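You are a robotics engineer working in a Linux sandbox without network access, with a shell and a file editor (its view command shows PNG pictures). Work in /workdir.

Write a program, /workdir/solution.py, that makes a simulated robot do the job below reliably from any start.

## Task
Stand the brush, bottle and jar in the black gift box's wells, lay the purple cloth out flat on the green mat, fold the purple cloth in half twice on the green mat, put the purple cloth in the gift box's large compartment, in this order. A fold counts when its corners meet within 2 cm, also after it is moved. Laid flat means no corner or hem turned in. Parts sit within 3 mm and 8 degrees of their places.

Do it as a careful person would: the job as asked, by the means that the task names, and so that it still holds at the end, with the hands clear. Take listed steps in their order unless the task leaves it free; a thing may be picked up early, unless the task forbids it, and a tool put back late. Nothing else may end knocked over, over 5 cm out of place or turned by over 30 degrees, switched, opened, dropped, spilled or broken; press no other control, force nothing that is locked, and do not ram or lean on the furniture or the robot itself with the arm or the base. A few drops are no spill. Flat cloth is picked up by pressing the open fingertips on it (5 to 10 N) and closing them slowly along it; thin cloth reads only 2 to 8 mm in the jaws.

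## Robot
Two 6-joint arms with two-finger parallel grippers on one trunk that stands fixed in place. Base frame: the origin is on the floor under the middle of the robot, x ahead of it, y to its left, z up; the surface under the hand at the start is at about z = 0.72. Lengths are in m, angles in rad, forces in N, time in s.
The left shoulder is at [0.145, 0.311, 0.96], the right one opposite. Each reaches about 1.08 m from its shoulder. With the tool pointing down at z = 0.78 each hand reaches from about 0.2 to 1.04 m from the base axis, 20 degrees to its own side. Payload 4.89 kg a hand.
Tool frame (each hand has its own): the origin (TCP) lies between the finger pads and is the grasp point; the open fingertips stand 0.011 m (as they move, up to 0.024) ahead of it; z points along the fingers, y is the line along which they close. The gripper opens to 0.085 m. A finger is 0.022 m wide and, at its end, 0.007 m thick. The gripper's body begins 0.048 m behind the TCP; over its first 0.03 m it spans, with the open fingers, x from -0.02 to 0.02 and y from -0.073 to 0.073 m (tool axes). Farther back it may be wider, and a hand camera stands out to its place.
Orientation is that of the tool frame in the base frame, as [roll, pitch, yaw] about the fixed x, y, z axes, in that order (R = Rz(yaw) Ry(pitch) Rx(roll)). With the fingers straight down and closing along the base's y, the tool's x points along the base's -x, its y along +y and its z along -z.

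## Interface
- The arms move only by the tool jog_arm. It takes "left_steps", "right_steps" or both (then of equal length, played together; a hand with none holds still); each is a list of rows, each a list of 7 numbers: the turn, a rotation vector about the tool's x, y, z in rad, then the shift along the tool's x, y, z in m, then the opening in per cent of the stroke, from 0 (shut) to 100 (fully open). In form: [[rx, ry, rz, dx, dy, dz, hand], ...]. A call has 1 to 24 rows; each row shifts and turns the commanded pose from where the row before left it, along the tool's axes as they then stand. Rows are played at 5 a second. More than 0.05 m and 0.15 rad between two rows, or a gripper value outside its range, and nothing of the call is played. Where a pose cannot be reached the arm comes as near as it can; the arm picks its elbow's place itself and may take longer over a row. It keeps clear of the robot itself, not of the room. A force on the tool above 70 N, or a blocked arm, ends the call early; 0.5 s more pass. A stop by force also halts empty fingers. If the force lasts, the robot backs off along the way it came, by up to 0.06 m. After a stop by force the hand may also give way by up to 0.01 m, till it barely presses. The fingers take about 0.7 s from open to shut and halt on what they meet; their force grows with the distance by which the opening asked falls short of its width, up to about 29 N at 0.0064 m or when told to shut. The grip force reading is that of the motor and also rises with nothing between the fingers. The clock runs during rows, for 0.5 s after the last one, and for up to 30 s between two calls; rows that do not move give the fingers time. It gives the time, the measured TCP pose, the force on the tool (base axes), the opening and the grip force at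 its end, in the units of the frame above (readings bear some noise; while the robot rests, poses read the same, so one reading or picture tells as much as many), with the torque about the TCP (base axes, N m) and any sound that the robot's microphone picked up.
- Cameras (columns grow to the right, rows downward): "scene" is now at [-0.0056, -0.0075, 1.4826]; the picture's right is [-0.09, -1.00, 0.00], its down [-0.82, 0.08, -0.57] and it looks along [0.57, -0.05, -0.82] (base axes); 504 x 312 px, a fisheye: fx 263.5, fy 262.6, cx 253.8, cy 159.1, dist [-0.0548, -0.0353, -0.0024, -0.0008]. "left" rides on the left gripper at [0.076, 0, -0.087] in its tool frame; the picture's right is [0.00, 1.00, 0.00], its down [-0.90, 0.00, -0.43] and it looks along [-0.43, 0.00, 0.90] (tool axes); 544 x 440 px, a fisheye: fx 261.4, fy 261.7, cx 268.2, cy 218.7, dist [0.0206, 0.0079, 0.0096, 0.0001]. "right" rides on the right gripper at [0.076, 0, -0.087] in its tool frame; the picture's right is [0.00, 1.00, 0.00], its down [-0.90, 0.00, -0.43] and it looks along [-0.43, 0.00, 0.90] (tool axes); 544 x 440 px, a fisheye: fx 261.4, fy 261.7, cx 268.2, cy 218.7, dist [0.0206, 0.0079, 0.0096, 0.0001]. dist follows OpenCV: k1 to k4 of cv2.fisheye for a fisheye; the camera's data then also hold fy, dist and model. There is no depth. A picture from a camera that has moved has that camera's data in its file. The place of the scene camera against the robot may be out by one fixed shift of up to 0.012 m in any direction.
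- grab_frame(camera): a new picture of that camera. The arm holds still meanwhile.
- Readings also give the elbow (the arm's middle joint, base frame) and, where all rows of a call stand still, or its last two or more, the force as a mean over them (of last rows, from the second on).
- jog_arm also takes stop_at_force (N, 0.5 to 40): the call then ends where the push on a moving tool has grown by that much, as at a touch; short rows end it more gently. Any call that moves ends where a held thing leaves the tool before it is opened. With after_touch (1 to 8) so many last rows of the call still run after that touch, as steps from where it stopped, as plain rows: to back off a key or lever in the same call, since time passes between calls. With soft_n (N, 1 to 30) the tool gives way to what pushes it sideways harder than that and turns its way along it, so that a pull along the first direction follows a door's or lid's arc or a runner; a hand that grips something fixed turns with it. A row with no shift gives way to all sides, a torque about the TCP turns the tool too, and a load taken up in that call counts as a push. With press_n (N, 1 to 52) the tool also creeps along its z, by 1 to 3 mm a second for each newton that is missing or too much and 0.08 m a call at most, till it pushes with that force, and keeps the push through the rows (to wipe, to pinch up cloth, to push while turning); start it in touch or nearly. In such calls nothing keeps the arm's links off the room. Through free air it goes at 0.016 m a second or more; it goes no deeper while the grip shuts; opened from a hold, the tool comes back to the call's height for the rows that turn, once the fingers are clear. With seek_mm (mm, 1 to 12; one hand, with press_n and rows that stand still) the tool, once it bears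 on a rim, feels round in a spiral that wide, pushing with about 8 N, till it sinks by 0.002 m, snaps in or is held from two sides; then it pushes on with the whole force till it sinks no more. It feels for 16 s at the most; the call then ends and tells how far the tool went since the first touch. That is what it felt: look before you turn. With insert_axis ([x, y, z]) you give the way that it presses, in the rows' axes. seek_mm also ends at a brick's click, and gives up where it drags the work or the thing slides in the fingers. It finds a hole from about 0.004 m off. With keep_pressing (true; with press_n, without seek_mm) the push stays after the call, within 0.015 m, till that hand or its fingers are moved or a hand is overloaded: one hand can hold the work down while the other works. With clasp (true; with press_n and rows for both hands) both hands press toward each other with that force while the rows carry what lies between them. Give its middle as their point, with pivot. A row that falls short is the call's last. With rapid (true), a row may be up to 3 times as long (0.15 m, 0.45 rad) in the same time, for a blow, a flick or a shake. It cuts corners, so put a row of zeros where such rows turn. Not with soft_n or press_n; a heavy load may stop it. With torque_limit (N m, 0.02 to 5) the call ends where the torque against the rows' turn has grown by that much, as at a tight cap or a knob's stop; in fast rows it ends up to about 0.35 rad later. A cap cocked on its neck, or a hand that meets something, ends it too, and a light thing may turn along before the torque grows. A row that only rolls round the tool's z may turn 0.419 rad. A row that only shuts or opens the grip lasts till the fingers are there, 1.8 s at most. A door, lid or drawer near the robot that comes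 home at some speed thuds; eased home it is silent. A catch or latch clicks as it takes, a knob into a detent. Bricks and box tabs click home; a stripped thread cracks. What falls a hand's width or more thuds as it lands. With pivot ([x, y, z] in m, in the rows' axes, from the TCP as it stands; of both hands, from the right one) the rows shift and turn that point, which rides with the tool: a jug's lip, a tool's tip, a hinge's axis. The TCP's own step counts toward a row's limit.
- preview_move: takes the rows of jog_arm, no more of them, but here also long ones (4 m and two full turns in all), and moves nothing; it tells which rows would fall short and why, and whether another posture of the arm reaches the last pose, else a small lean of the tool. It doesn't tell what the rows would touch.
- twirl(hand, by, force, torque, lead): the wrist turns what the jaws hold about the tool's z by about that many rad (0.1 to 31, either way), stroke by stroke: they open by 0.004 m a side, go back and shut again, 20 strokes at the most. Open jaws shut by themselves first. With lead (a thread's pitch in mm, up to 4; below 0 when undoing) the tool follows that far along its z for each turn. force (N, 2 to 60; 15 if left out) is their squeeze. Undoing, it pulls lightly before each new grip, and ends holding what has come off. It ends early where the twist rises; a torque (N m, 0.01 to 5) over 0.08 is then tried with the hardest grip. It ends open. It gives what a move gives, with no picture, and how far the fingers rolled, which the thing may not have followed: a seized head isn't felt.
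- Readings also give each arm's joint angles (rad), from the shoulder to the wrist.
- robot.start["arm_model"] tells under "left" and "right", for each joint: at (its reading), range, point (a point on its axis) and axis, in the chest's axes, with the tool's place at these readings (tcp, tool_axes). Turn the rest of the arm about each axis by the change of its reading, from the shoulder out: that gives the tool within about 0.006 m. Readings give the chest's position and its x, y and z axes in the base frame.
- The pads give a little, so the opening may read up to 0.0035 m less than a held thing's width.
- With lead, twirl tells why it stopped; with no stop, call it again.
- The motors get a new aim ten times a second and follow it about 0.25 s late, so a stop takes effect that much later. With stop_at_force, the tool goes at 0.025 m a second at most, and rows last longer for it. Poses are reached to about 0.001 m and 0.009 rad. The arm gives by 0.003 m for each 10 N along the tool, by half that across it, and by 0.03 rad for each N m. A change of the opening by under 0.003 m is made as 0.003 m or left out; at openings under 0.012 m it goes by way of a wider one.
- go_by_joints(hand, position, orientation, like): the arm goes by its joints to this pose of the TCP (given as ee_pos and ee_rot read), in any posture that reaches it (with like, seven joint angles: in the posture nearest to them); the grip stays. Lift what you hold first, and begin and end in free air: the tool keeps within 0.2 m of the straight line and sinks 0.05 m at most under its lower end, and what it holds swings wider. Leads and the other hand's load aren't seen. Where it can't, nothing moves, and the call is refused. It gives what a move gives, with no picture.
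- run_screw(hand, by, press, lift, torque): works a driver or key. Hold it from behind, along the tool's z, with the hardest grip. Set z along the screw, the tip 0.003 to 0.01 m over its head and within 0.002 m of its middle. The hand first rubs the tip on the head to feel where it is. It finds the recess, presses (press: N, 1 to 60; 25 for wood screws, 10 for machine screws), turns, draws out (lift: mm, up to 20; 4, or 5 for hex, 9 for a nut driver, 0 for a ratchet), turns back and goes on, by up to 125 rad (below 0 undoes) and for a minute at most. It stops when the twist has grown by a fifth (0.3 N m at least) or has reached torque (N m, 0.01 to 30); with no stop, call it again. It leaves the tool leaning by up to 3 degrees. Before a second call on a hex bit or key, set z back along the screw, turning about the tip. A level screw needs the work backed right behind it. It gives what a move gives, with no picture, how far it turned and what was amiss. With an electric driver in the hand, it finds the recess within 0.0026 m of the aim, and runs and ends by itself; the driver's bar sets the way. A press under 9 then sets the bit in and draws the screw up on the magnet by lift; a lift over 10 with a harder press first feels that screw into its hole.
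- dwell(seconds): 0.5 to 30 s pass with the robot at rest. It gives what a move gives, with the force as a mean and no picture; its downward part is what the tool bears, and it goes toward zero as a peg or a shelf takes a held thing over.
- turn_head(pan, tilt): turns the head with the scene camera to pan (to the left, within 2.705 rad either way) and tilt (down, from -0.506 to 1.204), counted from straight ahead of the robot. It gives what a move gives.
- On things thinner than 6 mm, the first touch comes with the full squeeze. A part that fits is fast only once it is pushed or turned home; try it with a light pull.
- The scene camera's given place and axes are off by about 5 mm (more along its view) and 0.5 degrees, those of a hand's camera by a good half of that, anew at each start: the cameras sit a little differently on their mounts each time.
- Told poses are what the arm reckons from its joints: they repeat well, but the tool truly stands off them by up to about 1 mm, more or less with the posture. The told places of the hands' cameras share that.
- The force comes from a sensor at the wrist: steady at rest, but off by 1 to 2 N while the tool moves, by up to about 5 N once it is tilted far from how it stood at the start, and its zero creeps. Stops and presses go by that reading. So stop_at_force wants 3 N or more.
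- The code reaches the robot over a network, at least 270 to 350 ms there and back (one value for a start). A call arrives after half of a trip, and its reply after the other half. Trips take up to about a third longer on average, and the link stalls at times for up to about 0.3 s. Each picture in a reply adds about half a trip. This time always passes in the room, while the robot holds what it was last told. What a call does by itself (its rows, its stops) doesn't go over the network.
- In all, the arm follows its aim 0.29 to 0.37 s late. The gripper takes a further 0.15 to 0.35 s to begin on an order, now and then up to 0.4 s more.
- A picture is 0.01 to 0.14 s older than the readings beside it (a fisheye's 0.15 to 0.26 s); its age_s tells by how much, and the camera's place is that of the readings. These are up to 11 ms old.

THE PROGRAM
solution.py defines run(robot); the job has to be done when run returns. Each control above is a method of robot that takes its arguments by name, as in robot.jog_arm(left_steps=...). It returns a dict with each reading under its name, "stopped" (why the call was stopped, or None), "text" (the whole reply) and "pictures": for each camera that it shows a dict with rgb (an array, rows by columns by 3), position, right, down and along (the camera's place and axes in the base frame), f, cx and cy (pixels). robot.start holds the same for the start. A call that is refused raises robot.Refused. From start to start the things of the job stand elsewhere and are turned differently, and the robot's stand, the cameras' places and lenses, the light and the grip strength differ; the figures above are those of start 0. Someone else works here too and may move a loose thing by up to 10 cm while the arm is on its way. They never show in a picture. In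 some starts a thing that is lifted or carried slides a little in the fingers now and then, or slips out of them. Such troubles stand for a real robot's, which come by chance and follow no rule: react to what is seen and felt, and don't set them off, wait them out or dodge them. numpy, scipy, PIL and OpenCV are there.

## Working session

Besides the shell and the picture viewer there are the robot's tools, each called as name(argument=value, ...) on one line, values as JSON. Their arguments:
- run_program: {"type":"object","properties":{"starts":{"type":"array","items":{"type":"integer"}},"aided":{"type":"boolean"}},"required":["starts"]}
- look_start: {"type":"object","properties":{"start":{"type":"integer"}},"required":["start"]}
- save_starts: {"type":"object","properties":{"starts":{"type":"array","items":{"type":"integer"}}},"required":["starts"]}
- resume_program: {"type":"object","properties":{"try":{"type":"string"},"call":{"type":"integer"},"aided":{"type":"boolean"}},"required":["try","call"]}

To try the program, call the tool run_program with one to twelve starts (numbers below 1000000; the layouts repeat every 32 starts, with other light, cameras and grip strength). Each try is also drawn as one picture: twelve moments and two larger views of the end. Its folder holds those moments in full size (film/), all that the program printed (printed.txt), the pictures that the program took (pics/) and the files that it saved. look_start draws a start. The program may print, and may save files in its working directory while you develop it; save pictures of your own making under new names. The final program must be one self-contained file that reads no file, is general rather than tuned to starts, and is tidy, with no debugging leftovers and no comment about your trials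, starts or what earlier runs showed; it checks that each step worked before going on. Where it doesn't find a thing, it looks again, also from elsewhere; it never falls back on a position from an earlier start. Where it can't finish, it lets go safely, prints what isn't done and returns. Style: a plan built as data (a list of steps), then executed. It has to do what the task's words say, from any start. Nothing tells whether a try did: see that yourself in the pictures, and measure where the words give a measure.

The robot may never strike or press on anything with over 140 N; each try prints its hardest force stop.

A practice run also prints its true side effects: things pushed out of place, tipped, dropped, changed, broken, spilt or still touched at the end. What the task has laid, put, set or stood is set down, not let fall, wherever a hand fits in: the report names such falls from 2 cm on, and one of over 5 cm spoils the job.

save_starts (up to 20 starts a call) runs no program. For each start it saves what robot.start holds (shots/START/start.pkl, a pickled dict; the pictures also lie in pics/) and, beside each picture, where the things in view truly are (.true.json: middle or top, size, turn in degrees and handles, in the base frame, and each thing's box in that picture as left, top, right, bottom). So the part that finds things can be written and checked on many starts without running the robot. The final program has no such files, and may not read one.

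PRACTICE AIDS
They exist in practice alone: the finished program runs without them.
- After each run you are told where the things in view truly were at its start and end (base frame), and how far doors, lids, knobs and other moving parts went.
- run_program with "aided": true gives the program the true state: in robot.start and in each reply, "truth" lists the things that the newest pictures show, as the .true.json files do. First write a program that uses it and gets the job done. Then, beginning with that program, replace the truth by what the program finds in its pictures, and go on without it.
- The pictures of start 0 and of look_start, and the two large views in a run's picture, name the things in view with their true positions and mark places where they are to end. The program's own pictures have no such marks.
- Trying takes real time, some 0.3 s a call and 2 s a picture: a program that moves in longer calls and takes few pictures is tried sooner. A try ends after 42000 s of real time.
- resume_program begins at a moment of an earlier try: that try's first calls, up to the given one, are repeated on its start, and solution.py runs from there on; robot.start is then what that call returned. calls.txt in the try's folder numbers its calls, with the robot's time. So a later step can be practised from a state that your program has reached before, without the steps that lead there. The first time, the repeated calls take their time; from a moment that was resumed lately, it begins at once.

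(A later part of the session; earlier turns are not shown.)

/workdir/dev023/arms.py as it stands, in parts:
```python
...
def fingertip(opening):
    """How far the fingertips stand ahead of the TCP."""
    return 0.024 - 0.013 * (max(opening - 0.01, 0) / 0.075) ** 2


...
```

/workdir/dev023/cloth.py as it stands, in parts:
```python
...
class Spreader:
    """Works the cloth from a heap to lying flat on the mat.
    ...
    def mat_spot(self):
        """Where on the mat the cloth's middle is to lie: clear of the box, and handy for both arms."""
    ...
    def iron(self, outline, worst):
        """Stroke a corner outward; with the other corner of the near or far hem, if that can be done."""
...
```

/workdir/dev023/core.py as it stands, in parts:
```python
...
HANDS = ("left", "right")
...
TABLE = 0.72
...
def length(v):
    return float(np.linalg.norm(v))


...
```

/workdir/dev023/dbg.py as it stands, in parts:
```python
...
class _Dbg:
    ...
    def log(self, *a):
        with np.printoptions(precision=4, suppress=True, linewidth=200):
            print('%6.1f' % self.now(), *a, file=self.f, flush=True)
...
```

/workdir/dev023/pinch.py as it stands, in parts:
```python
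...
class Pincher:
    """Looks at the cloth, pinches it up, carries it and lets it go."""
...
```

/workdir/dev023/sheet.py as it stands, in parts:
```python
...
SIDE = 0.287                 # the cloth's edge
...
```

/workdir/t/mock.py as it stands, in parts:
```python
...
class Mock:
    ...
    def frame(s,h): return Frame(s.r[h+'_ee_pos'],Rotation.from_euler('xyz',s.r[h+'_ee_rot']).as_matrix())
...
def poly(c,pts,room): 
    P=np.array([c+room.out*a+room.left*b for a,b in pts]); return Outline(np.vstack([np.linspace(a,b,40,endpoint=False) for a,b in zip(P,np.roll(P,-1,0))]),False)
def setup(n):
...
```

```bash
cd /workdir; cat dev/parts.py; cat t/mock.py; cat t/sub.py
```

```text
# ---------------------------------------------------------------- standing the parts in their wells

# `held` is the hand's frame in the part's own; `pick` and `put` are the hand's poses at either end.
Carry = namedtuple("Carry", "cost hand held pick put opening")


class Fitter:
    """Stands the parts in the box's wells."""

    def __init__(self, room):
        self.room, self.arms = room, room.arms
        self.whims = {}          # extra costs that vary the choice of grip from one attempt to the next
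        self.doubted = None      # where a part was thought to be when it last seemed to have been moved
        self.carried = None

    def seat(self, part):
        return self.room.box * Frame(at_height(part.well, WELL_FLOOR), np.eye(3))

    def strain(self, hand, q, width, play, obstacles):
        """How awkward it is to come down to q with the fingers `play` wider than `width`; infinite where that cannot be done."""
        arms = self.arms
        if arms.stretch(hand, q) > -0.002 or arms.cramp(hand, q) > -0.002 or arms.twist(hand, q) > arms.ROLL - 0.15:
            return np.inf
        free = min(clearance(shifted(q, z=z), width + play, obstacles) for z in (0.0, 0.015, 0.035))
        if free < -0.001 or any(clearance(q, width + gap, obstacles) < -0.001 for gap in np.arange(-0.005, play, 0.008)):
            return np.inf
        return 60 * max(0.008 - free, 0) + 0.04 * arms.twist(hand, q) + 12 * self.room.crowding(hand, q)

    def grasps(self, part, frame, pitch):
        """The ways to grip the part with the fingers pitched so, each as (cost, hand's pose, its frame in the part's)."""
        lying = frame.tilt() > 0.8
        aim = frame(UP * (min(0.028, part.height / 2) if lying else part.hold))
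        if lying:
            depth, yaws = 0.005, bearing(frame.axes[:, 2]) + np.array([0, np.pi])
        else:
            depth = (part.hold - part.lowest - 0.011 * np.sin(abs(pitch))) / np.cos(pitch)
            yaws = np.arange(24) * np.pi / 12 if part.round else bearing(frame.axes[:, 1]) + np.array([0, np.pi])
        for yaw in yaws:
            slope = 0.0 if part.round else np.arcsin(-frame.axes[:2, 2] @ heading(yaw))
            upright = frame if part.round else Frame(frame.place, turned(UP * yaw) @ turned([0, -slope, 0]) @ turned(UP * np.pi / 2))
            square = frame_of(pose(aim, aim[2], yaw, heading(yaw) * (pitch + slope)))
            back = Frame(UP * (depth - fingertip(part.width)), np.eye(3))
            for roll in (0.0,) if part.round else (0.0, -0.12, 0.12, -0.24, 0.24):
                rolled = Frame(aim, turned(at_height(heading(yaw), 0) * roll) @ square.axes)
                yield 3 * abs(roll), pose_of(rolled * back), upright.inverse() * square * back

    def best_carry(self, part, goals, pitches):
        """The least awkward way to take the part to one of the goals (frames), or None."""
        frame, obstacles, best = self.room.parts[part.name], self.room.obstacles(part), None
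        for hand, pitch in itertools.product(HANDS, pitches):
            picks = []
            for cost, q, held in self.grasps(part, frame, pitch):
                q = self.arms.unwound(hand, q)
                cost += 1.5 * abs(pitch) + self.whims[hand] @ heading(q[3])
                picks += [(cost + extra + self.strain(hand, q, part.width, play, obstacles), q, held, part.width + play)
                          for extra, play in ((0.0, 0.02), (0.15, 0.008))]
            picks = sorted((each for each in picks if np.isfinite(each[0])), key=lambda each: each[0])
            for (cost, pick, held, opening), goal in itertools.product(picks[:1 if part.round and frame.tilt() < 0.8 else 4], goals):
                put = self.arms.unwound(hand, pose_of(goal * held))
                total = cost + self.strain(hand, put, part.width, 0.008, obstacles)
                if total < (np.inf if best is None else best.cost):
                    best = Carry(total, hand, held, pick, put, opening)
        return best

    def free_spot(self, part):
        """A place on the mat, clear of the things, that both hands come near."""
        room = self.room
        spots = [room.spot(*offset) for offset in itertools.product(np.linspace(-0.15, 0.15, 7), repeat=2)]
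        obstacles = room.obstacles(part)[:, :2]
        return min(spots, key=lambda xy: max(length(xy - self.arms.shoulder[hand][:2]) for hand in HANDS)
                   + 5 * max(0.0, 0.13 - np.linalg.norm(obstacles - xy, axis=1).min()))

    def plan(self, part):
        """The next carry, and whether it ends in the well; else it ends on the mat, upright where it can."""
        frame, spot = self.room.parts[part.name], self.free_spot(part)
        spins = [Frame((0, 0, 0), turned(UP * yaw)) for yaw in np.arange(24) * np.pi / 12]
        standing = [Frame(at_height(spot, TABLE), spin.axes) for spin in spins]
        gentle, near_spot = (0.0, -0.08, 0.08, -0.16, 0.16, -0.25, 0.25, -0.35, 0.35, -0.45), length(frame.place[:2] - spot) < 0.1
        if frame.tilt() < 0.8:
            carry = self.best_carry(part, [self.seat(part) * spin for spin in spins[::1 if part.round else 12]], gentle)
            home = carry is not None and (carry.cost < 1.6 or near_spot)
            carry = carry if home else self.best_carry(part, standing, gentle)
        else:
            axes = turned(UP * (bearing(-self.room.to_box) - bearing(frame.axes[:, 2]))) @ frame.axes
            lying = Frame(at_height(spot, TABLE + part.width / 2) - axes[:, 2] * part.height / 2, axes)
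            home, carry = False, near_spot and self.best_carry(part, standing, (-1.0, -1.1)) or self.best_carry(part, [lying], gentle)
        if carry is None:
            self.draw_clear(part)
            raise Trouble(f"there was no room to grip the {part.name}")
        return carry, home

    def draw_clear(self, part):
        """Press the fingertips on a part, and draw it a little way from what hems it in."""
        room, arms, frame = self.room, self.arms, self.room.parts[part.name]
        points, obstacles = frame(np.vstack([piece.points for piece in part.pieces])), room.obstacles(part)
        middle, body = frame(UP * part.height / 2)[:2], np.vstack([np.linspace(a, b, 8) for a, b in zip(points, points[::-1])])[:, :2]

        def freedom(way):
            gaps = [np.linalg.norm(obstacles[:, None, :2] - body - share * way, axis=2).min() for share in (0.3, 0.6, 1.0)]
            return np.mean(gaps) + 0.1 * way @ unit(room.mat - middle)
        way, hand = max(ring(0.03, 16), key=freedom), room.handiest(middle)
        q = arms.unwound(hand, pose(middle, points[:, 2].max() + fingertip(0.012), bearing(leftward(way))), np.pi)
        q = arms.within_reach(hand, q)
        q = shifted(q, -q[4:] * fingertip(0.012))
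        DBG.log("draw clear", way, q)  # dbg
        room.bring({hand: shifted(q, z=0.06)}, 0.012)
        arms.go(hand, shifted(q, z=0.012), rest=1)
        arms.go(hand, shifted(q, z=-0.012), step=0.004, stop_at_force=3)
        arms.go(hand, shifted(arms.pose(hand), way), step=0.004, press_n=4)
        arms.go(hand, shifted(arms.pose(hand), z=0.05))
        room.parts[part.name] = Frame(frame.place + at_height(way, 0), frame.axes)

    def still_there(self, part, hand):
        """Whether one more picture shows the part where it was measured, or it was measured there twice."""
        known = self.room.parts[part.name]
        view = self.arms.look(hand)
        if not view.shows(known(UP * part.height)) or self.doubted is not None and length(self.doubted - known.place) < 0.003:
            return True
        frame, overlap = part_closely(part, [view], known, (1.5,))
        moved = view.cast(frame(UP * part.hold), TABLE) - view.cast(known(UP * part.hold), TABLE)
        DBG.log("still there", round(overlap, 2), moved * 1000)  # dbg
        self.doubted = None if overlap > 0.4 and length(moved) < 0.004 else known.place
        return self.doubted is None

    def pick(self, part, carry):
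        """Grip the part; returns the hand's frame in the part's own."""
        arms, hand = self.arms, carry.hand
        self.room.bring({hand: shifted(carry.pick, z=0.075)}, STROKE)
        if not self.still_there(part, hand):
            raise Trouble(f"the {part.name} has been moved")
        arms.go(hand, shifted(carry.pick, z=0.045), grip=carry.opening, rest=1)
        if not arms.go(hand, carry.pick, step=0.006, stop_at_force=4):
            arms.go(hand, carry.pick, rest=1)
        DBG.log("down", (arms.place(hand) - carry.pick[:3]) * 1000, arms.readings[hand + "_force"])  # dbg
        if arms.place(hand)[2] - carry.pick[2] > 0.004:
            raise Trouble(f"the fingers met something on the way to the {part.name}")
        error = frame_of(carry.pick).inverse() * arms.frame(hand)
        arms.play({hand: [(arms.pose(hand), opening) for opening in (part.width + 0.004, part.width - 0.003, 0.0, 0.0)]})
        DBG.log("gripped", arms.opening(hand), arms.squeeze(hand), error.place * 1000)  # dbg
        self.carried = (part, carry)
        if not self.holds(part, hand):
            raise Trouble(f"the fingers missed the {part.name}")
        return carry.held * Frame(error.place * (1, 0, 1), error.axes)

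    def holds(self, part, hand):
        return part.width - 0.006 < self.arms.opening(hand) < part.width + 0.003 and self.arms.squeeze(hand) > 3

    def carry_over(self, part, carry):
        """Lift the part just over what lies on its way, and bring it above its goal."""
        arms, hand = self.arms, carry.hand
        obstacles = self.room.obstacles(part)
        way = np.linspace(arms.place(hand)[:2], carry.put[:2], 12)
        near = np.linalg.norm(obstacles[:, None, :2] - way, axis=2).min(1) < 0.09
        z = obstacles[near, 2].max(initial=TABLE + 0.01) + 0.016 + length(carry.held.place)
        arms.go(hand, shifted(arms.pose(hand), z=0.015), step=0.008)
        arms.go(hand, arms.raised(hand, z), shifted(carry.put, z=max(z - carry.put[2], 0.02)), step=0.03, rest=2)
        if not self.holds(part, hand):
            raise Slip(f"the {part.name} slipped from the fingers")

    def lower(self, hand, put):
        """Lower the held part to `put`; True unless it comes to bear well above that."""
        arms = self.arms
        arms.go(hand, shifted(put, z=0.018), step=0.012, rest=1)
        arms.go(hand, shifted(put, z=0.016), rest=1)
        arms.go(hand, shifted(put, z=-0.006), step=0.002, stop_at_force=4)
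        DBG.log("lowered", (arms.place(hand) - put[:3]) * 1000, arms.readings[hand + "_force"])  # dbg
        return arms.place(hand)[2] - put[2] < 0.0035

    def let_go(self, part, hand):
        arms, self.carried = self.arms, None
        arms.set_grips({hand: max(part.width, arms.opening(hand)) + 0.008}, 4)
        arms.go(hand, shifted(arms.pose(hand), z=0.05), step=0.015)

    def put_down(self):
        """Set a part that is still held back where it was taken, and open the fingers."""
        if self.carried:
            part, carry = self.carried
            with contextlib.suppress(Trouble):
                if self.holds(part, carry.hand):
                    self.carry_over(part, carry._replace(put=carry.pick))
            with contextlib.suppress(Trouble):
                if self.arms.squeeze(carry.hand) > 3:
                    self.arms.go(carry.hand, shifted(self.arms.pose(carry.hand), z=-0.2), step=0.005, stop_at_force=4)
            self.let_go(part, carry.hand)

    def insert(self, part, carry, held):
        """Lower the held part into its well and let go; True if it was felt to sink in."""
        room, arms, hand = self.room, self.arms, carry.hand
        spin = self.seat(part).inverse() * frame_of(carry.put) * carry.held.inverse()
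        box, share = box_closely([arms.look(hand)], room.box, room.filled)
        DBG.log("box check", share, (box.place - room.box.place) * 1000)  # dbg
        if share < 0.5 or length(box(at_height(part.well, 0)) - room.box(at_height(part.well, 0))) > 0.0025:
            room.find_box(hand)
        put = arms.unwound(hand, pose_of(self.seat(part) * spin * held))
        if length(arms.place(hand)[:2] - put[:2]) > 0.01:
            room.bring({hand: shifted(put, z=0.03)})
        sunk = self.lower(hand, put)
        if not sunk:
            DBG.inhand("stuck", self, part, hand, held)  # dbg
            arms.play({hand: [(arms.pose(hand), 0.0)] * 3}, press_n=8, seek_mm=4, insert_axis=list(-arms.frame(hand).axes[2]))
            DBG.log("seek", (arms.place(hand) - put[:3]) * 1000, arms.readings["text"][:80], arms.readings["text"][-300:])  # dbg
            sunk = arms.place(hand)[2] - put[2] < 0.0035
        left_at = (arms.frame(hand) * held.inverse()).place
        room.parts[part.name] = Frame(at_height(left_at[:2], self.seat(part).place[2]), (self.seat(part) * spin).axes)
        self.let_go(part, hand)
        return sunk

    def look_at(self, hand, frame):
        return self.room.views_of(hand, frame.place[:2], self.room.LOW + 0.005, (-1.57, 1.57))

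    def seen_sunk(self, part, views, expected):
        """Whether the part is seen where it is expected, sunk in a well."""
        frame, overlap = part_closely(part, views, expected, sunk=INSERT_TOP - WELL_FLOOR)
        off = expected.inverse() * frame
        skew = 0.0 if part.round else abs(wrap(bearing(off.axes[:, 0]), np.pi))
        DBG.log("seated?", part.name, round(overlap, 2), off.place * 1000, round(np.degrees(skew), 1)); DBG.seat(part)  # dbg
        return overlap > 0.4 and length(off.place[:2]) < 0.004 and off.place[2] < 0.0035 and skew < 0.1

    def sits(self, part, hand):
        """Whether the part is seen in its well, with the box measured afresh."""
        room = self.room
        room.filled.add(part.well)
        room.find_box(hand)
        if self.seen_sunk(part, self.look_at(hand, self.seat(part)), self.seat(part)):
            room.parts[part.name] = self.seat(part)
        else:
            room.filled.discard(part.well)
        return part.well in room.filled

    def stand(self, part, attempt):
        """Take the part to its well, by way of the mat if it lies on its side or is hard to get at."""
        room = self.room
        self.whims = {hand: room.dice.normal(size=2) * 0.1 * min(attempt, 3) for hand in HANDS}
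        room.filled.discard(part.well)
        for _ in range(5):
            if part.name not in room.parts:
                room.find_part(part)
            looker = room.handiest(room.parts[part.name].place[:2])
            if not room.measure_part(part, looker):
                room.find_part(part)
                continue
            carry, home = self.plan(part)
            DBG.log("carry", part.name, home, round(carry.cost, 2), carry.hand, carry.pick, carry.put, carry.opening)  # dbg
            if home:
                if carry.hand != looker and not room.measure_part(part, carry.hand):
                    continue
                room.find_box(carry.hand)
                carry, home = self.plan(part)
            held = self.pick(part, carry)
            self.carry_over(part, carry)
            if home:
                sunk, left_at = self.insert(part, carry, held), room.parts[part.name]
                if sunk and self.seen_sunk(part, self.look_at(carry.hand, left_at), left_at) or self.sits(part, carry.hand):
                    room.filled.add(part.well)
                    return
                raise Trouble(f"the {part.name} does not sit in its well")
            self.lower(carry.hand, carry.put)
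            self.let_go(part, carry.hand)
            room.parts[part.name] = frame_of(carry.put) * carry.held.inverse()
        raise Trouble(f"the {part.name} could not be brought to its well")

    def review(self, attempt):
        """Look at each part in its well once more, and stand it there again if it has come out."""
        room = self.room
        hand = room.handiest(self.seat(PARTS[0]).place[:2])
        views = room.find_box(hand)
        for part in PARTS:
            if not self.seen_sunk(part, views, self.seat(part)) and not self.sits(part, hand):
                self.stand(part, attempt)
"""dry run of the cloth steps on a kinematic stand-in (no physics)"""
import sys, os, pickle, json, glob
import numpy as np
sys.path.insert(0,'/workdir/t')
os.makedirs('/tmp/mock_start4',exist_ok=True); os.chdir('/tmp/mock_start4')
src=open('/workdir/solution.py').read(); exec(compile(src,'solution.py','exec'),globals())
def truth_of(s):
    T={}
    for f in glob.glob(f'/workdir/shots/{s}/pics/*.true.json'):
        j=json.load(open(f))
        for t in (j if isinstance(j,list) else j['things']): T[t['name']]=t
    return T
class Mock:
    class Refused(Exception): pass
    def __init__(s,n):
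        s.start=pickle.load(open(f'/workdir/shots/{n}/start.pkl','rb')); s.r={k:v for k,v in s.start.items() if k!='pictures'}; s.worst=(9,); s.lean=0; s.short=0
    def reply(s,**k): return dict(s.r,text='',**k)
    def frame(s,h): return Frame(s.r[h+'_ee_pos'],Rotation.from_euler('xyz',s.r[h+'_ee_rot']).as_matrix())
    def jog_arm(s,**k):
        stopped=None; hands=[h for h in HANDS if h+'_steps' in k]
        for i in range(len(k[hands[0]+'_steps'])):
            for h in hands:
                row=np.array(k[h+'_steps'][i]); m=3 if k.get('rapid') else 1
                if length(row[:3])>0.15*m and not (length(row[:2])<1e-6 and abs(row[2])<0.419) or length(row[3:6])>0.05*m or not -1e-9<=row[6]<=100+1e-9: raise s.Refused(str(row))
                old=s.frame(h); f=old*Frame(row[3:6],turned(row[:3])); op=row[6]*0.00085
                if 'stop_at_force' in k and (f(UP*fingertip(op))[2]<TABLE+0.001 or f.place[2]>0.95 and i>2): stopped='touch'
                s.r[h+'_ee_pos']=f.place; s.r[h+'_ee_rot']=Rotation.from_matrix(f.axes).as_euler('xyz')
                s.r[h+'_opening']=max(op,0.007); s.r[h+'_grasp_force']=20*(op==0)
                dy=wrap(pose_of(f)[3]-pose_of(old)[3]-s.arms.posture(h,pose_of(f))[0]+s.arms.posture(h,pose_of(old))[0])
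                j=list(s.r[h+'_joint angles']); j[6]+=dy*(1 if h=='left' else -1); s.r[h+'_joint angles']=j
                if os.environ.get('X') and (length(pose_of(f)[4:])>0.8 or s.arms.stretch(h,pose_of(f))>0.012): print(h,pose_of(f).round(2),round(s.arms.stretch(h,pose_of(f)),3),[x.name for x in traceback.extract_stack()[-8:-3]])
                s.lean=max(s.lean,length(pose_of(f)[4:])); s.short=max(s.short,s.arms.stretch(h,pose_of(f)))
            a=s.arms.apart({h:pose_of(s.frame(h)) for h in HANDS}); s.worst=min(s.worst,(round(a,3),traceback.extract_stack()[-5].name,traceback.extract_stack()[-6].name))
            if a<0 and os.environ.get('W'): print(round(a,3),traceback.extract_stack()[-5].name,traceback.extract_stack()[-6].name,[pose_of(s.frame(h)).round(2).tolist() for h in HANDS])
            s.r['t']+=0.2
            if stopped: break
        s.r['t']+=1
        return s.reply(stopped=stopped)
    def grab_frame(s,camera): return s.reply(pictures=s.start['pictures'],stopped=None)
    def turn_head(s,**k): return s.reply(stopped=None)
def poly(c,pts,room): 
    P=np.array([c+room.out*a+room.left*b for a,b in pts]); return Outline(np.vstack([np.linspace(a,b,40,endpoint=False) for a,b in zip(P,np.roll(P,-1,0))]),False)
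def setup(n):
    T=truth_of(n); r=Mock(n); room=Workplace(r); r.arms=room.arms; b=T['black gift box']; DBG.arms=room.arms; DBG.truth=T
    room.box=Frame(np.array(b['centre'])-UP*0.015,turned(UP*np.radians(b['yaw']))); room.mat=np.array(T['green mat']['top'][:2])
    room.to_box=max([heading(np.radians(T['green mat']['yaw'])+k*np.pi/2) for k in range(4)],key=lambda w:w@(room.box.place[:2]-room.mat))
    room.out=max(leftward(room.to_box),-leftward(room.to_box),key=lambda w:w[0]); room.left=leftward(room.out)
    room.box_hand='left' if room.to_box@room.left>0 else 'right'
    bd=T.get('care set board'); c=np.array(bd.get('centre',bd.get('top'))[:2]) if bd else room.mat+0.39*room.to_box
    room.board=at_height(c+oblong(BOARD[:2],0.005)[0]@np.array([heading(np.radians(bd['yaw'])),leftward(heading(np.radians(bd['yaw'])))] if bd else [room.to_box,room.out]),TABLE+0.008)
    return T,r,room
if __name__=='__main__':
  for n in map(int,sys.argv[1:]):
    T,r,room=setup(n); H=Pincher(room); S=Spreader(H); F=Folder(H); V['cap']=1e9; t0=time.time()
    for p in PARTS: room.parts[p.name]=Fitter(room).seat(p)
    h=SIDE/2; sq=[(h,h),(-h,h),(-h,-h),(h,-h)]; sg=1 if room.box_hand=='left' else -1
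    script=[lambda xy:poly(np.array(T['purple cloth']['centre'][:2]),[(0.1,0),(0,0.06),(-0.07,0),(0,-0.08)],room)]*2+[
      lambda xy:poly(xy,[(0,-0.3*sg),(0.06,-0.05*sg),(0,0.03*sg),(-0.06,-0.05*sg)],room),
      lambda xy:poly(xy,[(-0.06,0),(0.14,-0.19),(0.14,0.19)],room),
      lambda xy:poly(xy,[(h,0.1),(-h,0.1),(-h,-0.1),(h,-0.1)],room),
      lambda xy:poly(xy,[(0.1,h),(-0.13,h),(-0.13,-h),(0.1,-h)],room),
      ] if os.environ.get('FULL') else [lambda xy:poly(S.work_spot(),sq,room)]*2
    def rect(xy,lead,a,b):
        P=np.array([xy+lead*a*i+leftward(lead)*b*j for i,j in ((1,1),(-1,1),(-1,-1),(1,-1))]); return Outline(np.vstack([np.linspace(p,q,40,endpoint=False) for p,q in zip(P,np.roll(P,-1,0))]),False)
    def cloth_outline(views,near,*a,**k):
        xy=np.array(near[:2])
        if len(F.folds)==2: return rect(xy,F.folds[1],h/2,h/2)
        if len(F.folds)==1: return rect(xy,F.folds[0],h/2,h)
        return script.pop(0)(xy) if script else poly(xy,sq,room)
    marks=[]
    DBG.heights=lambda *a:None; Pincher.corner_heights=(lambda f:lambda s,o:f(s,o)*0)(Pincher.corner_heights)
    def log(*a):
        if a[0]=='TROUBLE': print('   ',n,a[1],[f.name for f in traceback.extract_tb(a[1].__traceback__)])
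        elif os.environ.get('L') and isinstance(a[0],str) and a[0].strip() in ('laying','slide','iron','take fold','stowing','stow hand','pat'):
            with np.printoptions(precision=2,suppress=True): print(*a)
    DBG.log=log
    def mark(t): marks.append('%s %.3f %.2f'%(t,r.worst[0],r.lean)); r.worst=(9,); r.lean=0
    st=Pincher.still_there; Pincher.still_there=lambda s,*a: st(s,*a) or True; room.find_box=lambda h:None; hr=F.hem_reaches; F.hem_reaches=lambda h:(hr(h),[0.13])[1]
    try:
        V.update(variant(int(os.environ.get('K',n)))); V["cap"]=1e9; S.lay_flat(0); o=H.find(); mark('flat')
        for i in range(4): S.iron(o,i); S.crimp(o,i); o=H.find()
        mark('iron'); F.fold_once(0); mark('f1'); F.fold_again(0); mark('f2'); F.even_up(0); mark('even'); F.stow(0); mark('stow'); res='ok'
    except Trouble as t: res=str(t)+str([f.name for f in traceback.extract_tb(t.__traceback__)])
    except IndexError: res='script ran out'
    Pincher.still_there=st
    print(n,res,len(script),'t',round(r.r['t']),' | '.join(marks),'short',round(r.short,3),'work',S.work_spot().round(2),'mat',room.mat.round(2),S.mat_spot().round(2),round(time.time()-t0))
def sub(path, old, new, count=1):
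    s = open(path).read()
    assert s.count(old) >= 1, (path, old)
    open(path, 'w').write(s.replace(old, new, count))
def between(path, first, last, new):
    """replace from the start of `first` up to (not including) `last`"""
    s = open(path).read(); i = s.index(first); j = len(s) if last is None else s.index(last, i + 1)
    open(path, 'w').write(s[:i] + new + s[j:])
```

```bash
cd /workdir; grep -n "def iron" -A 14 dev022/cloth.py | cut -c1-170; for s in 66 86; do echo == $s; grep -A4 -B3 " iron " runs/023_start$s/log.txt | grep "rough\|iron\|unpinch" | cut -c1-210 | head -14; done
```

```text
95:    def iron(self, outline):
96-        """Stroke outward the corner that is drawn in most; with the other corner of the near or far hem, if that can be done."""
97-        hands, worst = self.hands, outline.faults.argmax()
98-        partner = max(((worst + 1) % 4, worst - 1), key=lambda i: abs((outline.corners[i] - outline.corners[worst]) @ self.room.left))
99-        strokes = [pinch_at(outline.corners[i], -outline.outward[i], -0.001, 0.07)._replace(tip=-0.025) for i in (worst, partner)]
100-        for count in (2, 1):
101-            share = hands.easiest(strokes[:count])
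102-            cost, poses = hands.best_poses(share)
103-            if poses and (cost < 1.8 or count == 1):
104-                DBG.log("     iron", count, worst, round(cost, 2))  # dbg
105-                hands.approach({hand: shifted(q, share[hand].inward * 0.029, 0.006) for hand, q in poses.items()}, dict.fromkeys(poses, 0.012))
106-                hands.unpinch({hand: stroke.inward for hand, stroke in share.items()}, 0.07, 0.5)
107-                return True
108-        return False
109-
== 66
 639.3 rough v 66 open 0.97 top 13 sides [290 272 287 284] dg [407 395] [[78, 177, 1], [-210, 141, 6], [-188, -130, 9], [98, -106, 13]]
 646.5      iron 2 1 0.3
 665.4      unpinch [('right', array([ 0. , -0.1,  0.5]), np.float64(0.0035)), ('left', array([ 0.2, -1.7,  4.9]), np.float64(0.0005))]
 676.4 rough v 69 open 0.96 top 13 sides [279 284 291 287] dg [411 394] [[53, 197, 1], [-223, 161, 8], [-206, -122, 1], [82, -88, 13]]
 733.2 rough v 73 open 0.97 top 16 sides [289 287 289 280] dg [408 402] [[116, 162, 1], [-173, 171, 8], [-183, -116, 5], [106, -118, 9]]
 740.4      iron 2 0 0.35
 759.7      unpinch [('right', array([0.3, 0.4, 1.1]), np.float64(0.0043)), ('left', array([-1.5,  0.4,  6.4]), np.float64(0.0012))]
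 771.3 rough v 76 open 0.95 top 17 sides [270 284 290 289] dg [409 392] [[95, 189, 1], [-175, 186, 6], [-197, -97, 1], [93, -100, 9]]
 778.6      iron 2 3 0.58
 794.7      unpinch [('left', array([-1.5, -4.2,  4.2]), np.float64(0.0051)), ('right', array([-0.3,  1. ,  2.4]), np.float64(0.0027))]
 804.5 rough v 79 open 0.96 top 15 sides [275 285 293 291] dg [414 395] [[97, 197, 1], [-178, 186, 6], [-192, -99, 1], [101, -94, 10]]
== 86
 578.0 rough v 66 open 0.94 top 17 sides [272 290 279 290] dg [408 392] [[97, 176, 1], [-174, 153, 1], [-165, -137, 7], [113, -114, 2]]
 585.0      iron 2 2 0.25
 600.8      unpinch [('right', array([-0.1,  2.5,  4.2]), np.float64(0.0025)), ('left', array([-1.2, -2.6,  3.8]), np.float64(0.0033))]
 609.2 rough v 69 open 0.97 top 9 sides [281 290 290 291] dg [410 405] [[105, 174, 1], [-175, 152, 1], [-161, -138, 7], [128, -116, 9]]
 663.9 rough v 73 open 0.97 top 19 sides [279 276 279 296] dg [416 383] [[117, 190, 1], [-160, 156, 1], [-160, -120, 7], [119, -106, 3]]
 671.0      iron 2 0 0.38
 689.4      unpinch [('left', array([ 1.8, -2.9,  4.4]), np.float64(0.0023)), ('right', array([1. , 3. , 6.1]), np.float64(0.0022))]
 700.1 rough v 76 open 0.97 top 15 sides [278 277 285 294] dg [411 391] [[95, 206, 1], [-181, 170, 1], [-171, -107, 4], [113, -87, 7]]
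 707.3      iron 2 0 0.37
 725.4      unpinch [('left', array([ 1.2, -2.7,  5.7]), np.float64(0.0022)), ('right', array([2.5, 3.4, 8.4]), np.float64(0.0021))]
 736.2 rough v 79 open 0.98 top 14 sides [280 281 289 292] dg [416 391] [[90, 206, 1], [-187, 167, 1], [-176, -114, 3], [112, -85, 8]]
```

```bash
cd /workdir; cat > t/irn.py <<'E'
import sys; sys.argv=sys.argv[:1]
exec(open('/workdir/t/mock.py').read().split("if __name__")[0])
T,r,room=setup(4); H=Pincher(room); S=Spreader(H); h=SIDE/2
o=poly(S.mat_spot(),[(h,h),(-h,h),(-h,-h),(h,-h)],room)
old=r.jog_arm
def jog(**k):
    out=old(**k)
    if 'press_n' in k:
        for hand in HANDS:
            if hand+'_steps' in k:
                f=r.frame(hand); g=r.r[hand+'_opening']
                tips=[f((0,s*g/2,fingertip(g))) for s in (1,-1)]
                print(hand,[(round(length(t[:2]-o.middle),4),round(t[2]-TABLE,4)) for t in tips], np.round(np.array(k[hand+'_steps'])[:,3:],4).tolist())
    return out
r.jog_arm=jog
S.iron(o,0)
E
python t/irn.py; grep -n "tip=" t/ed23.py | cut -c1-200 | head; grep -n "def iron" -A 8 dev021/cloth.py | cut -c1-170
```

```text
left [(0.2099, np.float64(0.0025)), (0.1399, np.float64(0.0007))] [[0.0, 0.0, 0.0, 14.1176], [0.0, 0.0, 0.0, 14.1176], [0.0, 0.006, 0.0, 14.1176], [0.0, 0.0048, 0.0003, 25.4902], [-0.0, 0.0048, 0.0007, 36.8627], [0.0, 0.0048, 0.0012, 48.2353], [0.0, 0.0048, 0.0016, 59.6078], [0.0, 0.0048, 0.002, 70.9804], [0.0, 0.0048, 0.0025, 82.3529], [0.0, 0.0, 0.0, 82.3529]]
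right [(0.2099, np.float64(0.0025)), (0.1399, np.float64(0.0007))] [[0.0, 0.0, 0.0, 14.1176], [0.0, 0.0, 0.0, 14.1176], [0.0, 0.006, 0.0, 14.1176], [0.0, 0.0048, 0.0003, 25.4902], [0.0, 0.0048, 0.0007, 36.8627], [0.0, 0.0048, 0.0012, 48.2353], [0.0, 0.0048, 0.0016, 59.6078], [0.0, 0.0048, 0.002, 70.9804], [0.0, 0.0048, 0.0025, 82.3529], [0.0, 0.0, 0.0, 82.3529]]
95:    def iron(self, outline):
96-        """Stroke outward the corner that is drawn in most; with the other corner of the near or far hem, if that can be done."""
97-        hands, worst = self.hands, outline.faults.argmax()
98-        partner = max(((worst + 1) % 4, worst - 1), key=lambda i: abs((outline.corners[i] - outline.corners[worst]) @ self.room.left))
99-        strokes = [pinch_at(outline.corners[i], -outline.outward[i], -0.001, 0.07) for i in (worst, partner)]
100-        for count in (2, 1):
101-            share = hands.easiest(strokes[:count])
102-            cost, poses = hands.best_poses(share)
103-            if poses and (cost < 1.8 or count == 1):
```

```bash
cd /workdir; cat > t/ir2.py <<'E'
import sys,glob,re,numpy as np
for run in sys.argv[1:]:
  for f in sorted(glob.glob(f'/workdir/runs/{run}_start*/log.txt')):
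    L=open(f).read().split('\n'); last=None; pend=None; lg=None
    for l in L:
        m=re.search(r'top (\d+) sides.*?(\[\[.*\]\])',l)
        if m:
            c=np.array(eval(m.group(2)))
            if pend and last is not None:
                d=(c-last)[:,:2]; print(run,f.split('start')[1][:2],pend,'moved',np.linalg.norm(d,axis=1).round().astype(int),'z',last[:,2],'->',c[:,2],lg,end=' '); pend='show'
            last=c
        elif 'seen' in l and 'gaps' in l:
            lg=re.search(r'gaps (\[.*?\])',l).group(1)
            if pend=='show': print('->',lg); pend=None
        elif re.search(r' iron \d',l): pend=' '.join(l.split()[1:4])
        elif re.search(r'crimp|nip|slide',l) and pend!='show': pend=None
E
python t/ir2.py 019 020 021 022 023 | cut -c1-150
```

```text
019 0/ iron 2 2 moved [40 47 48 43] z [1 1 3 2] -> [1 1 3 4] [ 6  5 11 10] -> [6 4 6 5]
019 0/ iron 2 0 moved [19 29 26 23] z [1 1 3 4] -> [1 1 3 5] [6 4 6 5] -> [3 1 4 3]
019 20 iron 2 2 moved [12  7  7  8] z [ 1  7  1 16] -> [ 1  7  1 16] [ 6  5  7 -2] -> [ 5  4 -4  6]
019 20 iron 2 3 moved [6 6 3 0] z [ 1  7  1 16] -> [ 1  8  1 16] [ 5  4 -4  6] -> [ 4  2 -4  5]
019 23 iron 1 0 moved [48 52 46 48] z [2 3 3 2] -> [3 2 3 2] [5 2 5 3] -> [4 3 4 1]
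019 3/ iron 2 1 moved [7 9 4 4] z [1 1 1 1] -> [1 1 1 1] [1 7 1 5] -> [2 5 1 3]
019 4/ iron 2 1 moved [21 26 34 21] z [3 4 3 3] -> [1 4 2 6] [4 8 4 6] -> [ 7  3 -2  7]
019 4/ iron 2 0 moved [6 5 8 4] z [1 4 2 6] -> [1 4 3 6] [ 7  3 -2  7] -> [ 5  2 -1  6]
019 9/ iron 2 2 moved [16 22 10  9] z [7 1 1 2] -> [5 5 1 2] [ 4  8 11  7] -> [ 3  5  4 -1]
020 33 iron 2 1 moved [24 34 19 15] z [8 3 4 2] -> [ 4 10  4  3] [10 13 12 10] -> [11  4  3  5]
020 33 iron 2 0 moved [27 22 26 26] z [ 4 10  4  3] -> [4 9 3 3] [11  4  3  5] -> [6 4 2 5]
020 35 iron 2 3 moved [19 33 18 16] z [3 1 1 1] -> [3 3 1 1] [ 5 12  1 17] -> [ 2 13  1  7]
020 35 iron 2 1 moved [21 21 27 25] z [3 3 1 1] -> [3 5 1 1] [ 2 13  1  7] -> [ 3 10  0  5]
020 35 iron 2 1 moved [30 29 28 30] z [3 5 1 1] -> [3 4 1 1] [ 3 10  0  5] -> [ 4 10  0  5]
020 36 iron 2 0 moved [15 25 20 14] z [1 1 1 2] -> [1 1 2 2] [8 6 5 5] -> [3 5 3 3]
020 39 iron 2 1 moved [24 28 26 18] z [8 1 6 4] -> [8 1 4 4] [-2 11  4  4] -> [1 5 2 2]
020 42 iron 2 2 moved [21 23 19 20] z [ 1 10  3  2] -> [ 1 10  3  2] [4 3 8 5] -> [2 2 3 5]
020 45 iron 2 1 moved [31 29 38 30] z [ 1  1 14  2] -> [ 1  2 12  3] [6 8 1 5] -> [ 5  4 -2  3]
020 50 iron 2 0 moved [16 36 18 11] z [ 1  1 14  6] -> [ 1  2 15  6] [17 12  3  4] -> [6 4 2 1]
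020 57 iron 2 1 moved [24 27 27 21] z [13  3  1  9] -> [13  3  1  9] [-3 10  2  1] -> [ 7  1  2 -3]
020 57 iron 2 0 moved [21 27 23 22] z [13  3  1  9] -> [14  4  1  8] [ 7  1  2 -3] -> [ 7  1  2 -1]
020 63 iron 2 1 moved [16 13 12 10] z [1 1 1 5] -> [1 1 1 5] [ 6 11  3  2] -> [3 7 3 2]
020 63 iron 2 1 moved [13 15 16 13] z [1 1 1 5] -> [1 1 1 5] [3 7 3 2] -> [3 4 4 2]
021 34 iron 2 2 moved [23  7 20 24] z [ 2  5 11  2] -> [ 6  6 11  2] [1 4 6 1] -> [ 1  1  4 -1]
021 64 iron 2 1 moved [36 35 34 32] z [ 1 11  1  4] -> [ 1 11  1  3] [ 1 12  5  5] -> [ 7  1 10  2]
021 64 iron 2 2 moved [35 31 33 28] z [ 1 11  1  5] -> [ 1 11  1  3] [ 5  3 10  4] -> [7 2 8 3]
021 69 iron 2 1 moved [18 18 21 26] z [6 1 4 4] -> [4 1 3 4] [5 7 6 4] -> [4 4 6 3]
021 70 iron 2 1 moved [26 12  9 15] z [1 1 3 1] -> [1 1 3 2] [ 6 12  9  1] -> [4 7 1 3]
021 70 iron 2 1 moved [17 21 15 13] z [1 1 3 2] -> [1 1 2 2] [4 7 1 3] -> [3 5 0 1]
021 72 iron 2 0 moved [18 13 14 27] z [1 8 3 1] -> [1 8 3 1] [16  7  2  7] -> [4 3 3 6]
021 73 iron 2 0 moved [30 29 14 20] z [ 1  1 10  1] -> [ 1  1 10  1] [14  7  2 -5] -> [12  4  2 -4]
021 73 iron 2 0 moved [19 18 17 17] z [ 1  1 10  1] -> [ 1  1 10  1] [12  4  2 -4] -> [11  3  2 -5]
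021 73 iron 2 0 moved [24 23 24 24] z [ 1  1 10  1] -> [ 1  1 10  1] [11  3  2 -5] -> [11  5  2 -4]
021 73 iron 2 0 moved [18 17 14 16] z [ 1  1 10  1] -> [ 1  1 10  1] [11  5  2 -4] -> [12  3  2 -5]
021 73 iron 2 0 moved [24 23 23 23] z [ 1  1 10  1] -> [ 1  1 10  1] [12  3  2 -5] -> [11  4  3 -6]
021 75 iron 2 0 moved [19 21 20 12] z [8 4 3 1] -> [8 4 2 1] [ 5 -1  4  3] -> [3 1 4 2]
021 76 iron 2 1 moved [38 14 13 22] z [32  9  8  2] -> [8 9 8 2] [ 7 13 -1  1] -> [ 2 -1  0  3]
021 78 iron 2 1 moved [19  3 12 22] z [11  2  8  2] -> [ 4  2 14  3] [-1  7 -3 -2] -> [-3  4  1  0]
021 78 iron 2 1 moved [13 16 15 16] z [ 4  2 14  3] -> [6 2 8 3] [-3  4  1  0] -> [ 0  2  3 -1]
021 79 iron 2 2 moved [41 22 26 22] z [5 6 1 3] -> [2 6 1 4] [ 7  3 12  3] -> [6 2 2 3]
021 79 iron 2 2 moved [41 33 32 28] z [3 6 1 3] -> [2 6 1 3] [4 4 8 2] -> [5 3 3 2]
021 79 iron 2 0 moved [16 20 17  9] z [2 6 1 3] -> [2 6 1 5] [5 3 3 2] -> [2 1 2 0]
021 81 iron 2 2 moved [35 51 19 29] z [4 1 3 1] -> [4 7 3 1] [ 5  3 19 12] -> [10  5  5 -1]
021 81 iron 2 0 moved [39 47 41 34] z [4 7 3 1] -> [4 7 3 2] [10  5  5 -1] -> [ 5  3  5 -4]
021 84 iron 2 0 moved [37 36 36 37] z [3 1 1 5] -> [3 2 1 5] [13  1  2  4] -> [4 6 1 2]
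022 37 iron 2 0 moved [3 4 2 4] z [1 1 1 7] -> [1 1 1 7] [ 8  4 -3  2] -> [ 3  6  4 -3]
022 37 iron 2 1 moved [3 4 3 3] z [1 1 1 7] -> [1 1 1 7] [ 3  6  4 -3] -> [ 2  6  4 -3]
022 37 iron 2 0 moved [48 52 59 54] z [5 2 3 2] -> [5 2 2 2] [ 8  6 -1  8] -> [ 5  6 -2  9]
022 38 iron 2 0 moved [8 5 4 4] z [3 1 3 2] -> [3 1 4 2] [10  4  1  5] -> [8 4 1 5]
022 38 iron 2 0 moved [4 5 4 3] z [3 1 4 2] -> [3 1 4 2] [8 4 1 5] -> [7 4 2 5]
022 38 iron 2 0 moved [4 3 2 5] z [3 1 4 2] -> [3 1 3 2] [7 4 2 5] -> [7 4 2 5]
022 40 iron 2 3 moved [449 445 399 208] z [ 1  6  2 21] -> [10 19  1 10] [5 5 5 5] -> [-19  21  33  18]
022 40 iron 2 1 moved [31 22  4 27] z [ 1 15  8  4] -> [ 1 14  7  6] [ 1 10  6  4] -> [6 4 4 1]
022 43 iron 2 3 moved [ 0 13 11  3] z [ 6 11 13  4] -> [ 6 13  9  5] [ 9  7  0 11] -> [5 3 4 1]
022 43 iron 2 0 moved [2 4 4 2] z [ 6 13  9  5] -> [ 5 13  9  4] [5 3 4 1] -> [5 3 5 2]
022 43 iron 2 0 moved [0 1 3 4] z [ 5 13  9  4] -> [ 5 13  9  4] [5 3 5 2] -> [4 3 2 5]
022 44 iron 2 2 moved [ 6  2  3 14] z [1 9 1 1] -> [1 9 1 1] [ 1  5 14  3] -> [2 2 8 2]
022 44 iron 2 2 moved [3 3 3 3] z [1 9 1 1] -> [1 9 1 1] [2 2 8 2] -> [2 7 2 1]
022 47 iron 2 3 moved [2 5 8 1] z [4 3 1 3] -> [4 3 1 3] [ 6  2  8 12] -> [4 1 8 9]
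022 47 iron 1 3 moved [2 1 9 0] z [4 3 1 3] -> [4 4 1 3] [4 1 8 9] -> [6 2 4 6]
022 49 iron 2 3 moved [5 3 6 6] z [1 4 2 1] -> [1 4 3 1] [ 9  3  2 17] -> [ 8  3  2 14]
022 49 iron 2 3 moved [5 3 4 3] z [1 4 3 1] -> [1 3 3 1] [ 8  3  2 14] -> [ 8  3  3 13]
022 49 iron 2 3 moved [1 2 3 4] z [1 3 3 1] -> [1 3 2 1] [ 8  3  3 13] -> [ 8  3  3 13]
022 49 iron 2 2 moved [ 7  1  6 11] z [1 4 4 1] -> [1 3 5 1] [ 2  0 15  9] -> [ 4  1 10  9]
022 49 iron 2 2 moved [49 50 51 47] z [1 3 5 1] -> [1 5 7 1] [ 4  1 10  9] -> [ 6  4 16 10]
022 49 iron 2 2 moved [ 0  2 11 10] z [1 5 7 1] -> [1 4 6 1] [ 6  4 16 10] -> [ 4  3 10  9]
022 53 iron 2 1 moved [ 9  0  4 27] z [16  3  2 30] -> [ 8  3  2 24] [ 2 22  4  8] -> [3 0 1 9]
022 53 iron 2 3 moved [ 6 12 11  2] z [ 8  3  2 24] -> [ 8  4  3 24] [3 0 1 9] -> [ 5  0 -1  2]
022 83 iron 2 0 moved [1 4 8 0] z [2 1 1 3] -> [3 1 1 3] [8 4 2 3] -> [3 3 1 3]
022 83 iron 2 1 moved [ 4 10  7  4] z [1 1 1 4] -> [2 3 1 4] [ 5 10  1  5] -> [3 4 1 5]
023 66 iron 2 1 moved [32 24 20 24] z [ 1  6  9 13] -> [ 1  8  1 13] [7 9 4 5] -> [-2  8  6  5]
023 66 iron 2 0 moved [34 15 24 22] z [1 8 5 9] -> [1 6 1 9] [6 4 6 1] -> [-1 11  6  9]
023 66 iron 2 3 moved [ 8  3  5 10] z [1 6 1 9] -> [ 1  6  1 10] [-1 11  6  9] -> [-1  9  3  3]
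023 67 iron 2 2 moved [ 8  8 23  5] z [2 3 1 3] -> [2 3 1 4] [ 2  3 16  4] -> [3 3 4 3]
023 68 iron 2 0 moved [1 0 1 6] z [1 5 3 1] -> [1 5 3 1] [8 4 1 6] -> [4 3 1 6]
023 74 iron 2 2 moved [12 18  7  3] z [20 13  1  2] -> [ 9 14  1  2] [ 3 -3  8  7] -> [3 0 2 6]
023 77 iron 2 0 moved [3 8 3 1] z [ 6 11  4  3] -> [ 6 10  5  4] [10  6  7  3] -> [6 6 6 4]
023 86 iron 2 2 moved [ 8  1  4 15] z [1 1 7 2] -> [1 1 7 9] [ 1  2 17  2] -> [2 3 5 4]
023 86 iron 2 0 moved [27 25 17 20] z [1 1 7 3] -> [1 1 4 7] [10  2 10  3] -> [8 2 7 0]
023 86 iron 2 0 moved [5 7 9 2] z [1 1 4 7] -> [1 1 3 8] [8 2 7 0] -> [10  1  6  0]
023 89 iron 2 2 moved [8 2 5 6] z [ 6 11  4  1] -> [ 6 11  4  1] [12  2 13  5] -> [ 1 13  1 13]
023 89 iron 2 1 moved [8 8 9 8] z [ 6 11  4  1] -> [ 6 11  4  1] [ 1 13  1 13] -> [ 0 12  2 12]
023 89 iron 2 3 moved [ 5 11  5  3] z [ 6 11  4  1] -> [ 6 17  3  1] [ 0 12  2 12] -> [ 2 11  1 10]
023 89 iron 2 3 moved [5 8 6 5] z [ 6 17  2  1] -> [ 6 17  3  1] [ 2 11  0 11] -> [ 3 11  1  9]
023 95 iron 2 1 moved [13  7  2  0] z [2 2 1 1] -> [6 2 1 1] [ 6 16  1  6] -> [2 9 0 6]
023 95 iron 2 3 moved [4 1 3 1] z [6 2 1 1] -> [6 2 1 1] [2 9 0 6] -> [1 9 1 6]
```

```bash
cd /workdir; for s in 67 68 74 77 95; do echo == $s; grep "take fold\|  nip\|reaches\|FOLDED" runs/023_start$s/log.txt | awk '/take fold/{p=1} p' | cut -c1-170 | head -12; done
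```

```text
== 67
 866.9      take fold 0.046 (7, 0.026, 0.0045) 0.42
 897.8      nip [('left', [0.01, -0.0, -0.0], 0.0024, 37.5), ('right', [0.0, -0.0, -0.0], 0.0024, 37.7)]
 897.8      reaches [129. 126. 131. 131.]
 932.1 FOLDED1 [(4, [-3, 2, 1]), (13, [-5, 10, 7])]
 932.1      take fold 0.045 (12, 0.026, 0.0084) 0.7
 969.2      nip [('right', [1.59, -0.0, 0.15], 0.002, 38.4), ('left', [-1.55, -0.01, -0.15], 0.0027, 10.9)]
 969.2      reaches [131. 127. 129. 138.]
1001.6 FOLDED2 104 [[20, 50, 1], [11, 38, 6], [-36, -36, 4], [5, -52, 1]]
1032.0      nip [('right', [-1.38, 0.59, 0.11], 0.0, 30.8)]
1045.8 FOLDED2 104 [[28, 46, 1], [17, 36, 5], [-42, -30, 4], [-3, -53, 1]]
1065.5      nip [('right', [-1.39, 0.59, 0.11], 0.002, 9.5)]
1091.2 FOLDED2 130 [[22, 37, 1], [56, 32, 10], [-59, 4, 1], [-19, -73, 1]]
== 68
 707.6      take fold 0.046 (7, 0.026, 0.0045) 0.17
 745.6      nip [('right', [0.02, 0.0, -0.0], 0.0028, 5.9), ('left', [0.02, -0.0, 0.0], 0.002, 39.7)]
 745.6      reaches [133. 131. 130. 129.]
 779.2 FOLDED1 [(5, [2, 4, 3]), (9, [-3, 8, 1])]
 779.2      take fold 0.045 (12, 0.021, 0.0084) 0.64
 818.0      nip [('left', [-1.55, 0.0, -0.15], 0.004, 7.4), ('right', [1.59, -0.01, 0.14], 0.0032, 39.9)]
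 818.0      reaches [134. 121. 126. 136.]
 852.2 FOLDED2 23 [[-1, 1, 12], [-7, 2, 2], [-5, 2, 1], [14, -6, 5]]
 906.7      nip [('right', [1.63, 0.6, 0.04], 0.0032, 40.1)]
 936.8 FOLDED2 12 [[-1, 2, 23], [-3, 2, 17], [-1, -1, 17], [6, -3, 15]]
== 74
 711.8      take fold 0.046 (7, 0.026, 0.0045) 0.33
 739.6      nip [('left', [-0.02, 0.0, -0.0], 0.0024, 19.0), ('right', [-0.02, 0.01, 0.0], 0.0024, 20.0)]
 739.6      reaches [132. 127. 131. 131.]
 775.2 FOLDED1 [(18, [3, -1, 18]), (12, [-6, -6, 8])]
 775.2      take fold 0.045 (12, 0.026, 0.0084) 0.69
 803.8      nip [('right', [1.57, 0.0, 0.15], 0.0038, 13.4), ('left', [-1.57, 0.0, -0.15], 0.0049, 13.0)]
 803.8      reaches [130. 131. 130. 140.]
 837.2 FOLDED2 22 [[3, 1, 21], [-5, -2, 2], [-4, -3, 1], [7, 4, 1]]
 863.8      nip [('right', [1.59, 0.6, 0.01], 0.0032, 20.0)]
 889.9 FOLDED2 22 [[2, 1, 22], [-5, -3, 2], [-4, -2, 1], [6, 5, 1]]
 936.3      nip [('left', [-1.52, 0.59, 0.03], 0.0032, 20.0)]
 963.7 FOLDED2 21 [[2, -1, 34], [-4, -2, 15], [-1, 1, 14], [3, 2, 13]]
== 77
 779.7      take fold 0.046 (7, 0.026, 0.0045) 0.18
 811.8      nip [('left', [-0.02, -0.0, 0.0], 0.0024, 29.0), ('right', [-0.03, 0.0, 0.0], 0.0024, 29.0)]
 811.8      reaches [133. 128. 128. 126.]
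 841.2 FOLDED1 [(9, [6, 2, -7]), (12, [6, -2, -10])]
 841.2      take fold 0.045 (12, 0.021, 0.0084) 0.65
 870.5      nip [('left', [-1.58, -0.0, -0.15], 0.0041, 28.3), ('right', [1.56, 0.0, 0.15], 0.0041, 28.9)]
 870.5      reaches [130. 135. 132. 131.]
 903.8 FOLDED2 16 [[-4, 4, 8], [-4, 4, 6], [6, -6, 1], [2, -2, 13]]
 930.0      nip [('left', [-1.6, 0.6, -0.02], 0.0036, 29.2)]
 956.1 FOLDED2 19 [[-6, 5, 7], [-3, 2, 7], [7, -8, 1], [1, 1, 13]]
1001.8      nip [('right', [1.57, 0.6, 0.0], 0.0053, 3.4)]
1030.2 FOLDED2 19 [[-6, 4, 21], [-5, 2, 21], [8, -7, 13], [2, 1, 25]]
== 95
 567.8      take fold 0.046 (7, 0.026, 0.0045) 0.19
 599.8      nip [('right', [0.8, 0.0, -0.0], 0.0023, 21.5), ('left', [0.81, -0.01, 0.0], 0.0023, 22.0)]
 599.8      reaches [128. 130. 135. 118.]
 629.1 FOLDED1 [(43, [39, -18, -1]), (23, [-3, -23, 0])]
 629.1      take fold 0.045 (12, 0.026, 0.0084) 0.65
 661.3      nip [('left', [-0.79, 0.1, -0.1], 0.0108, 21.5), ('right', [2.35, -0.1, 0.1], 0.0023, 21.7)]
 661.3      reaches [132. 135. 130. 128.]
 696.7 FOLDED2 180 [[-26, 91, 1], [40, -76, 1], [16, -60, 1], [-31, 44, 1]]
 745.8      nip [('right', [2.18, 0.49, 0.35], 0.0, 18.2)]
 782.4 FOLDED2 181 [[-45, 87, 1], [49, -68, 1], [31, -57, 1], [-36, 39, 1]]
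 803.7      nip [('right', [2.17, 0.49, 0.33], 0.0023, 2.4)]
 834.0 FOLDED2 183 [[2, -66, 2], [-45, 17, 9], [62, -57, 18], [-19, 106, 36]]
```

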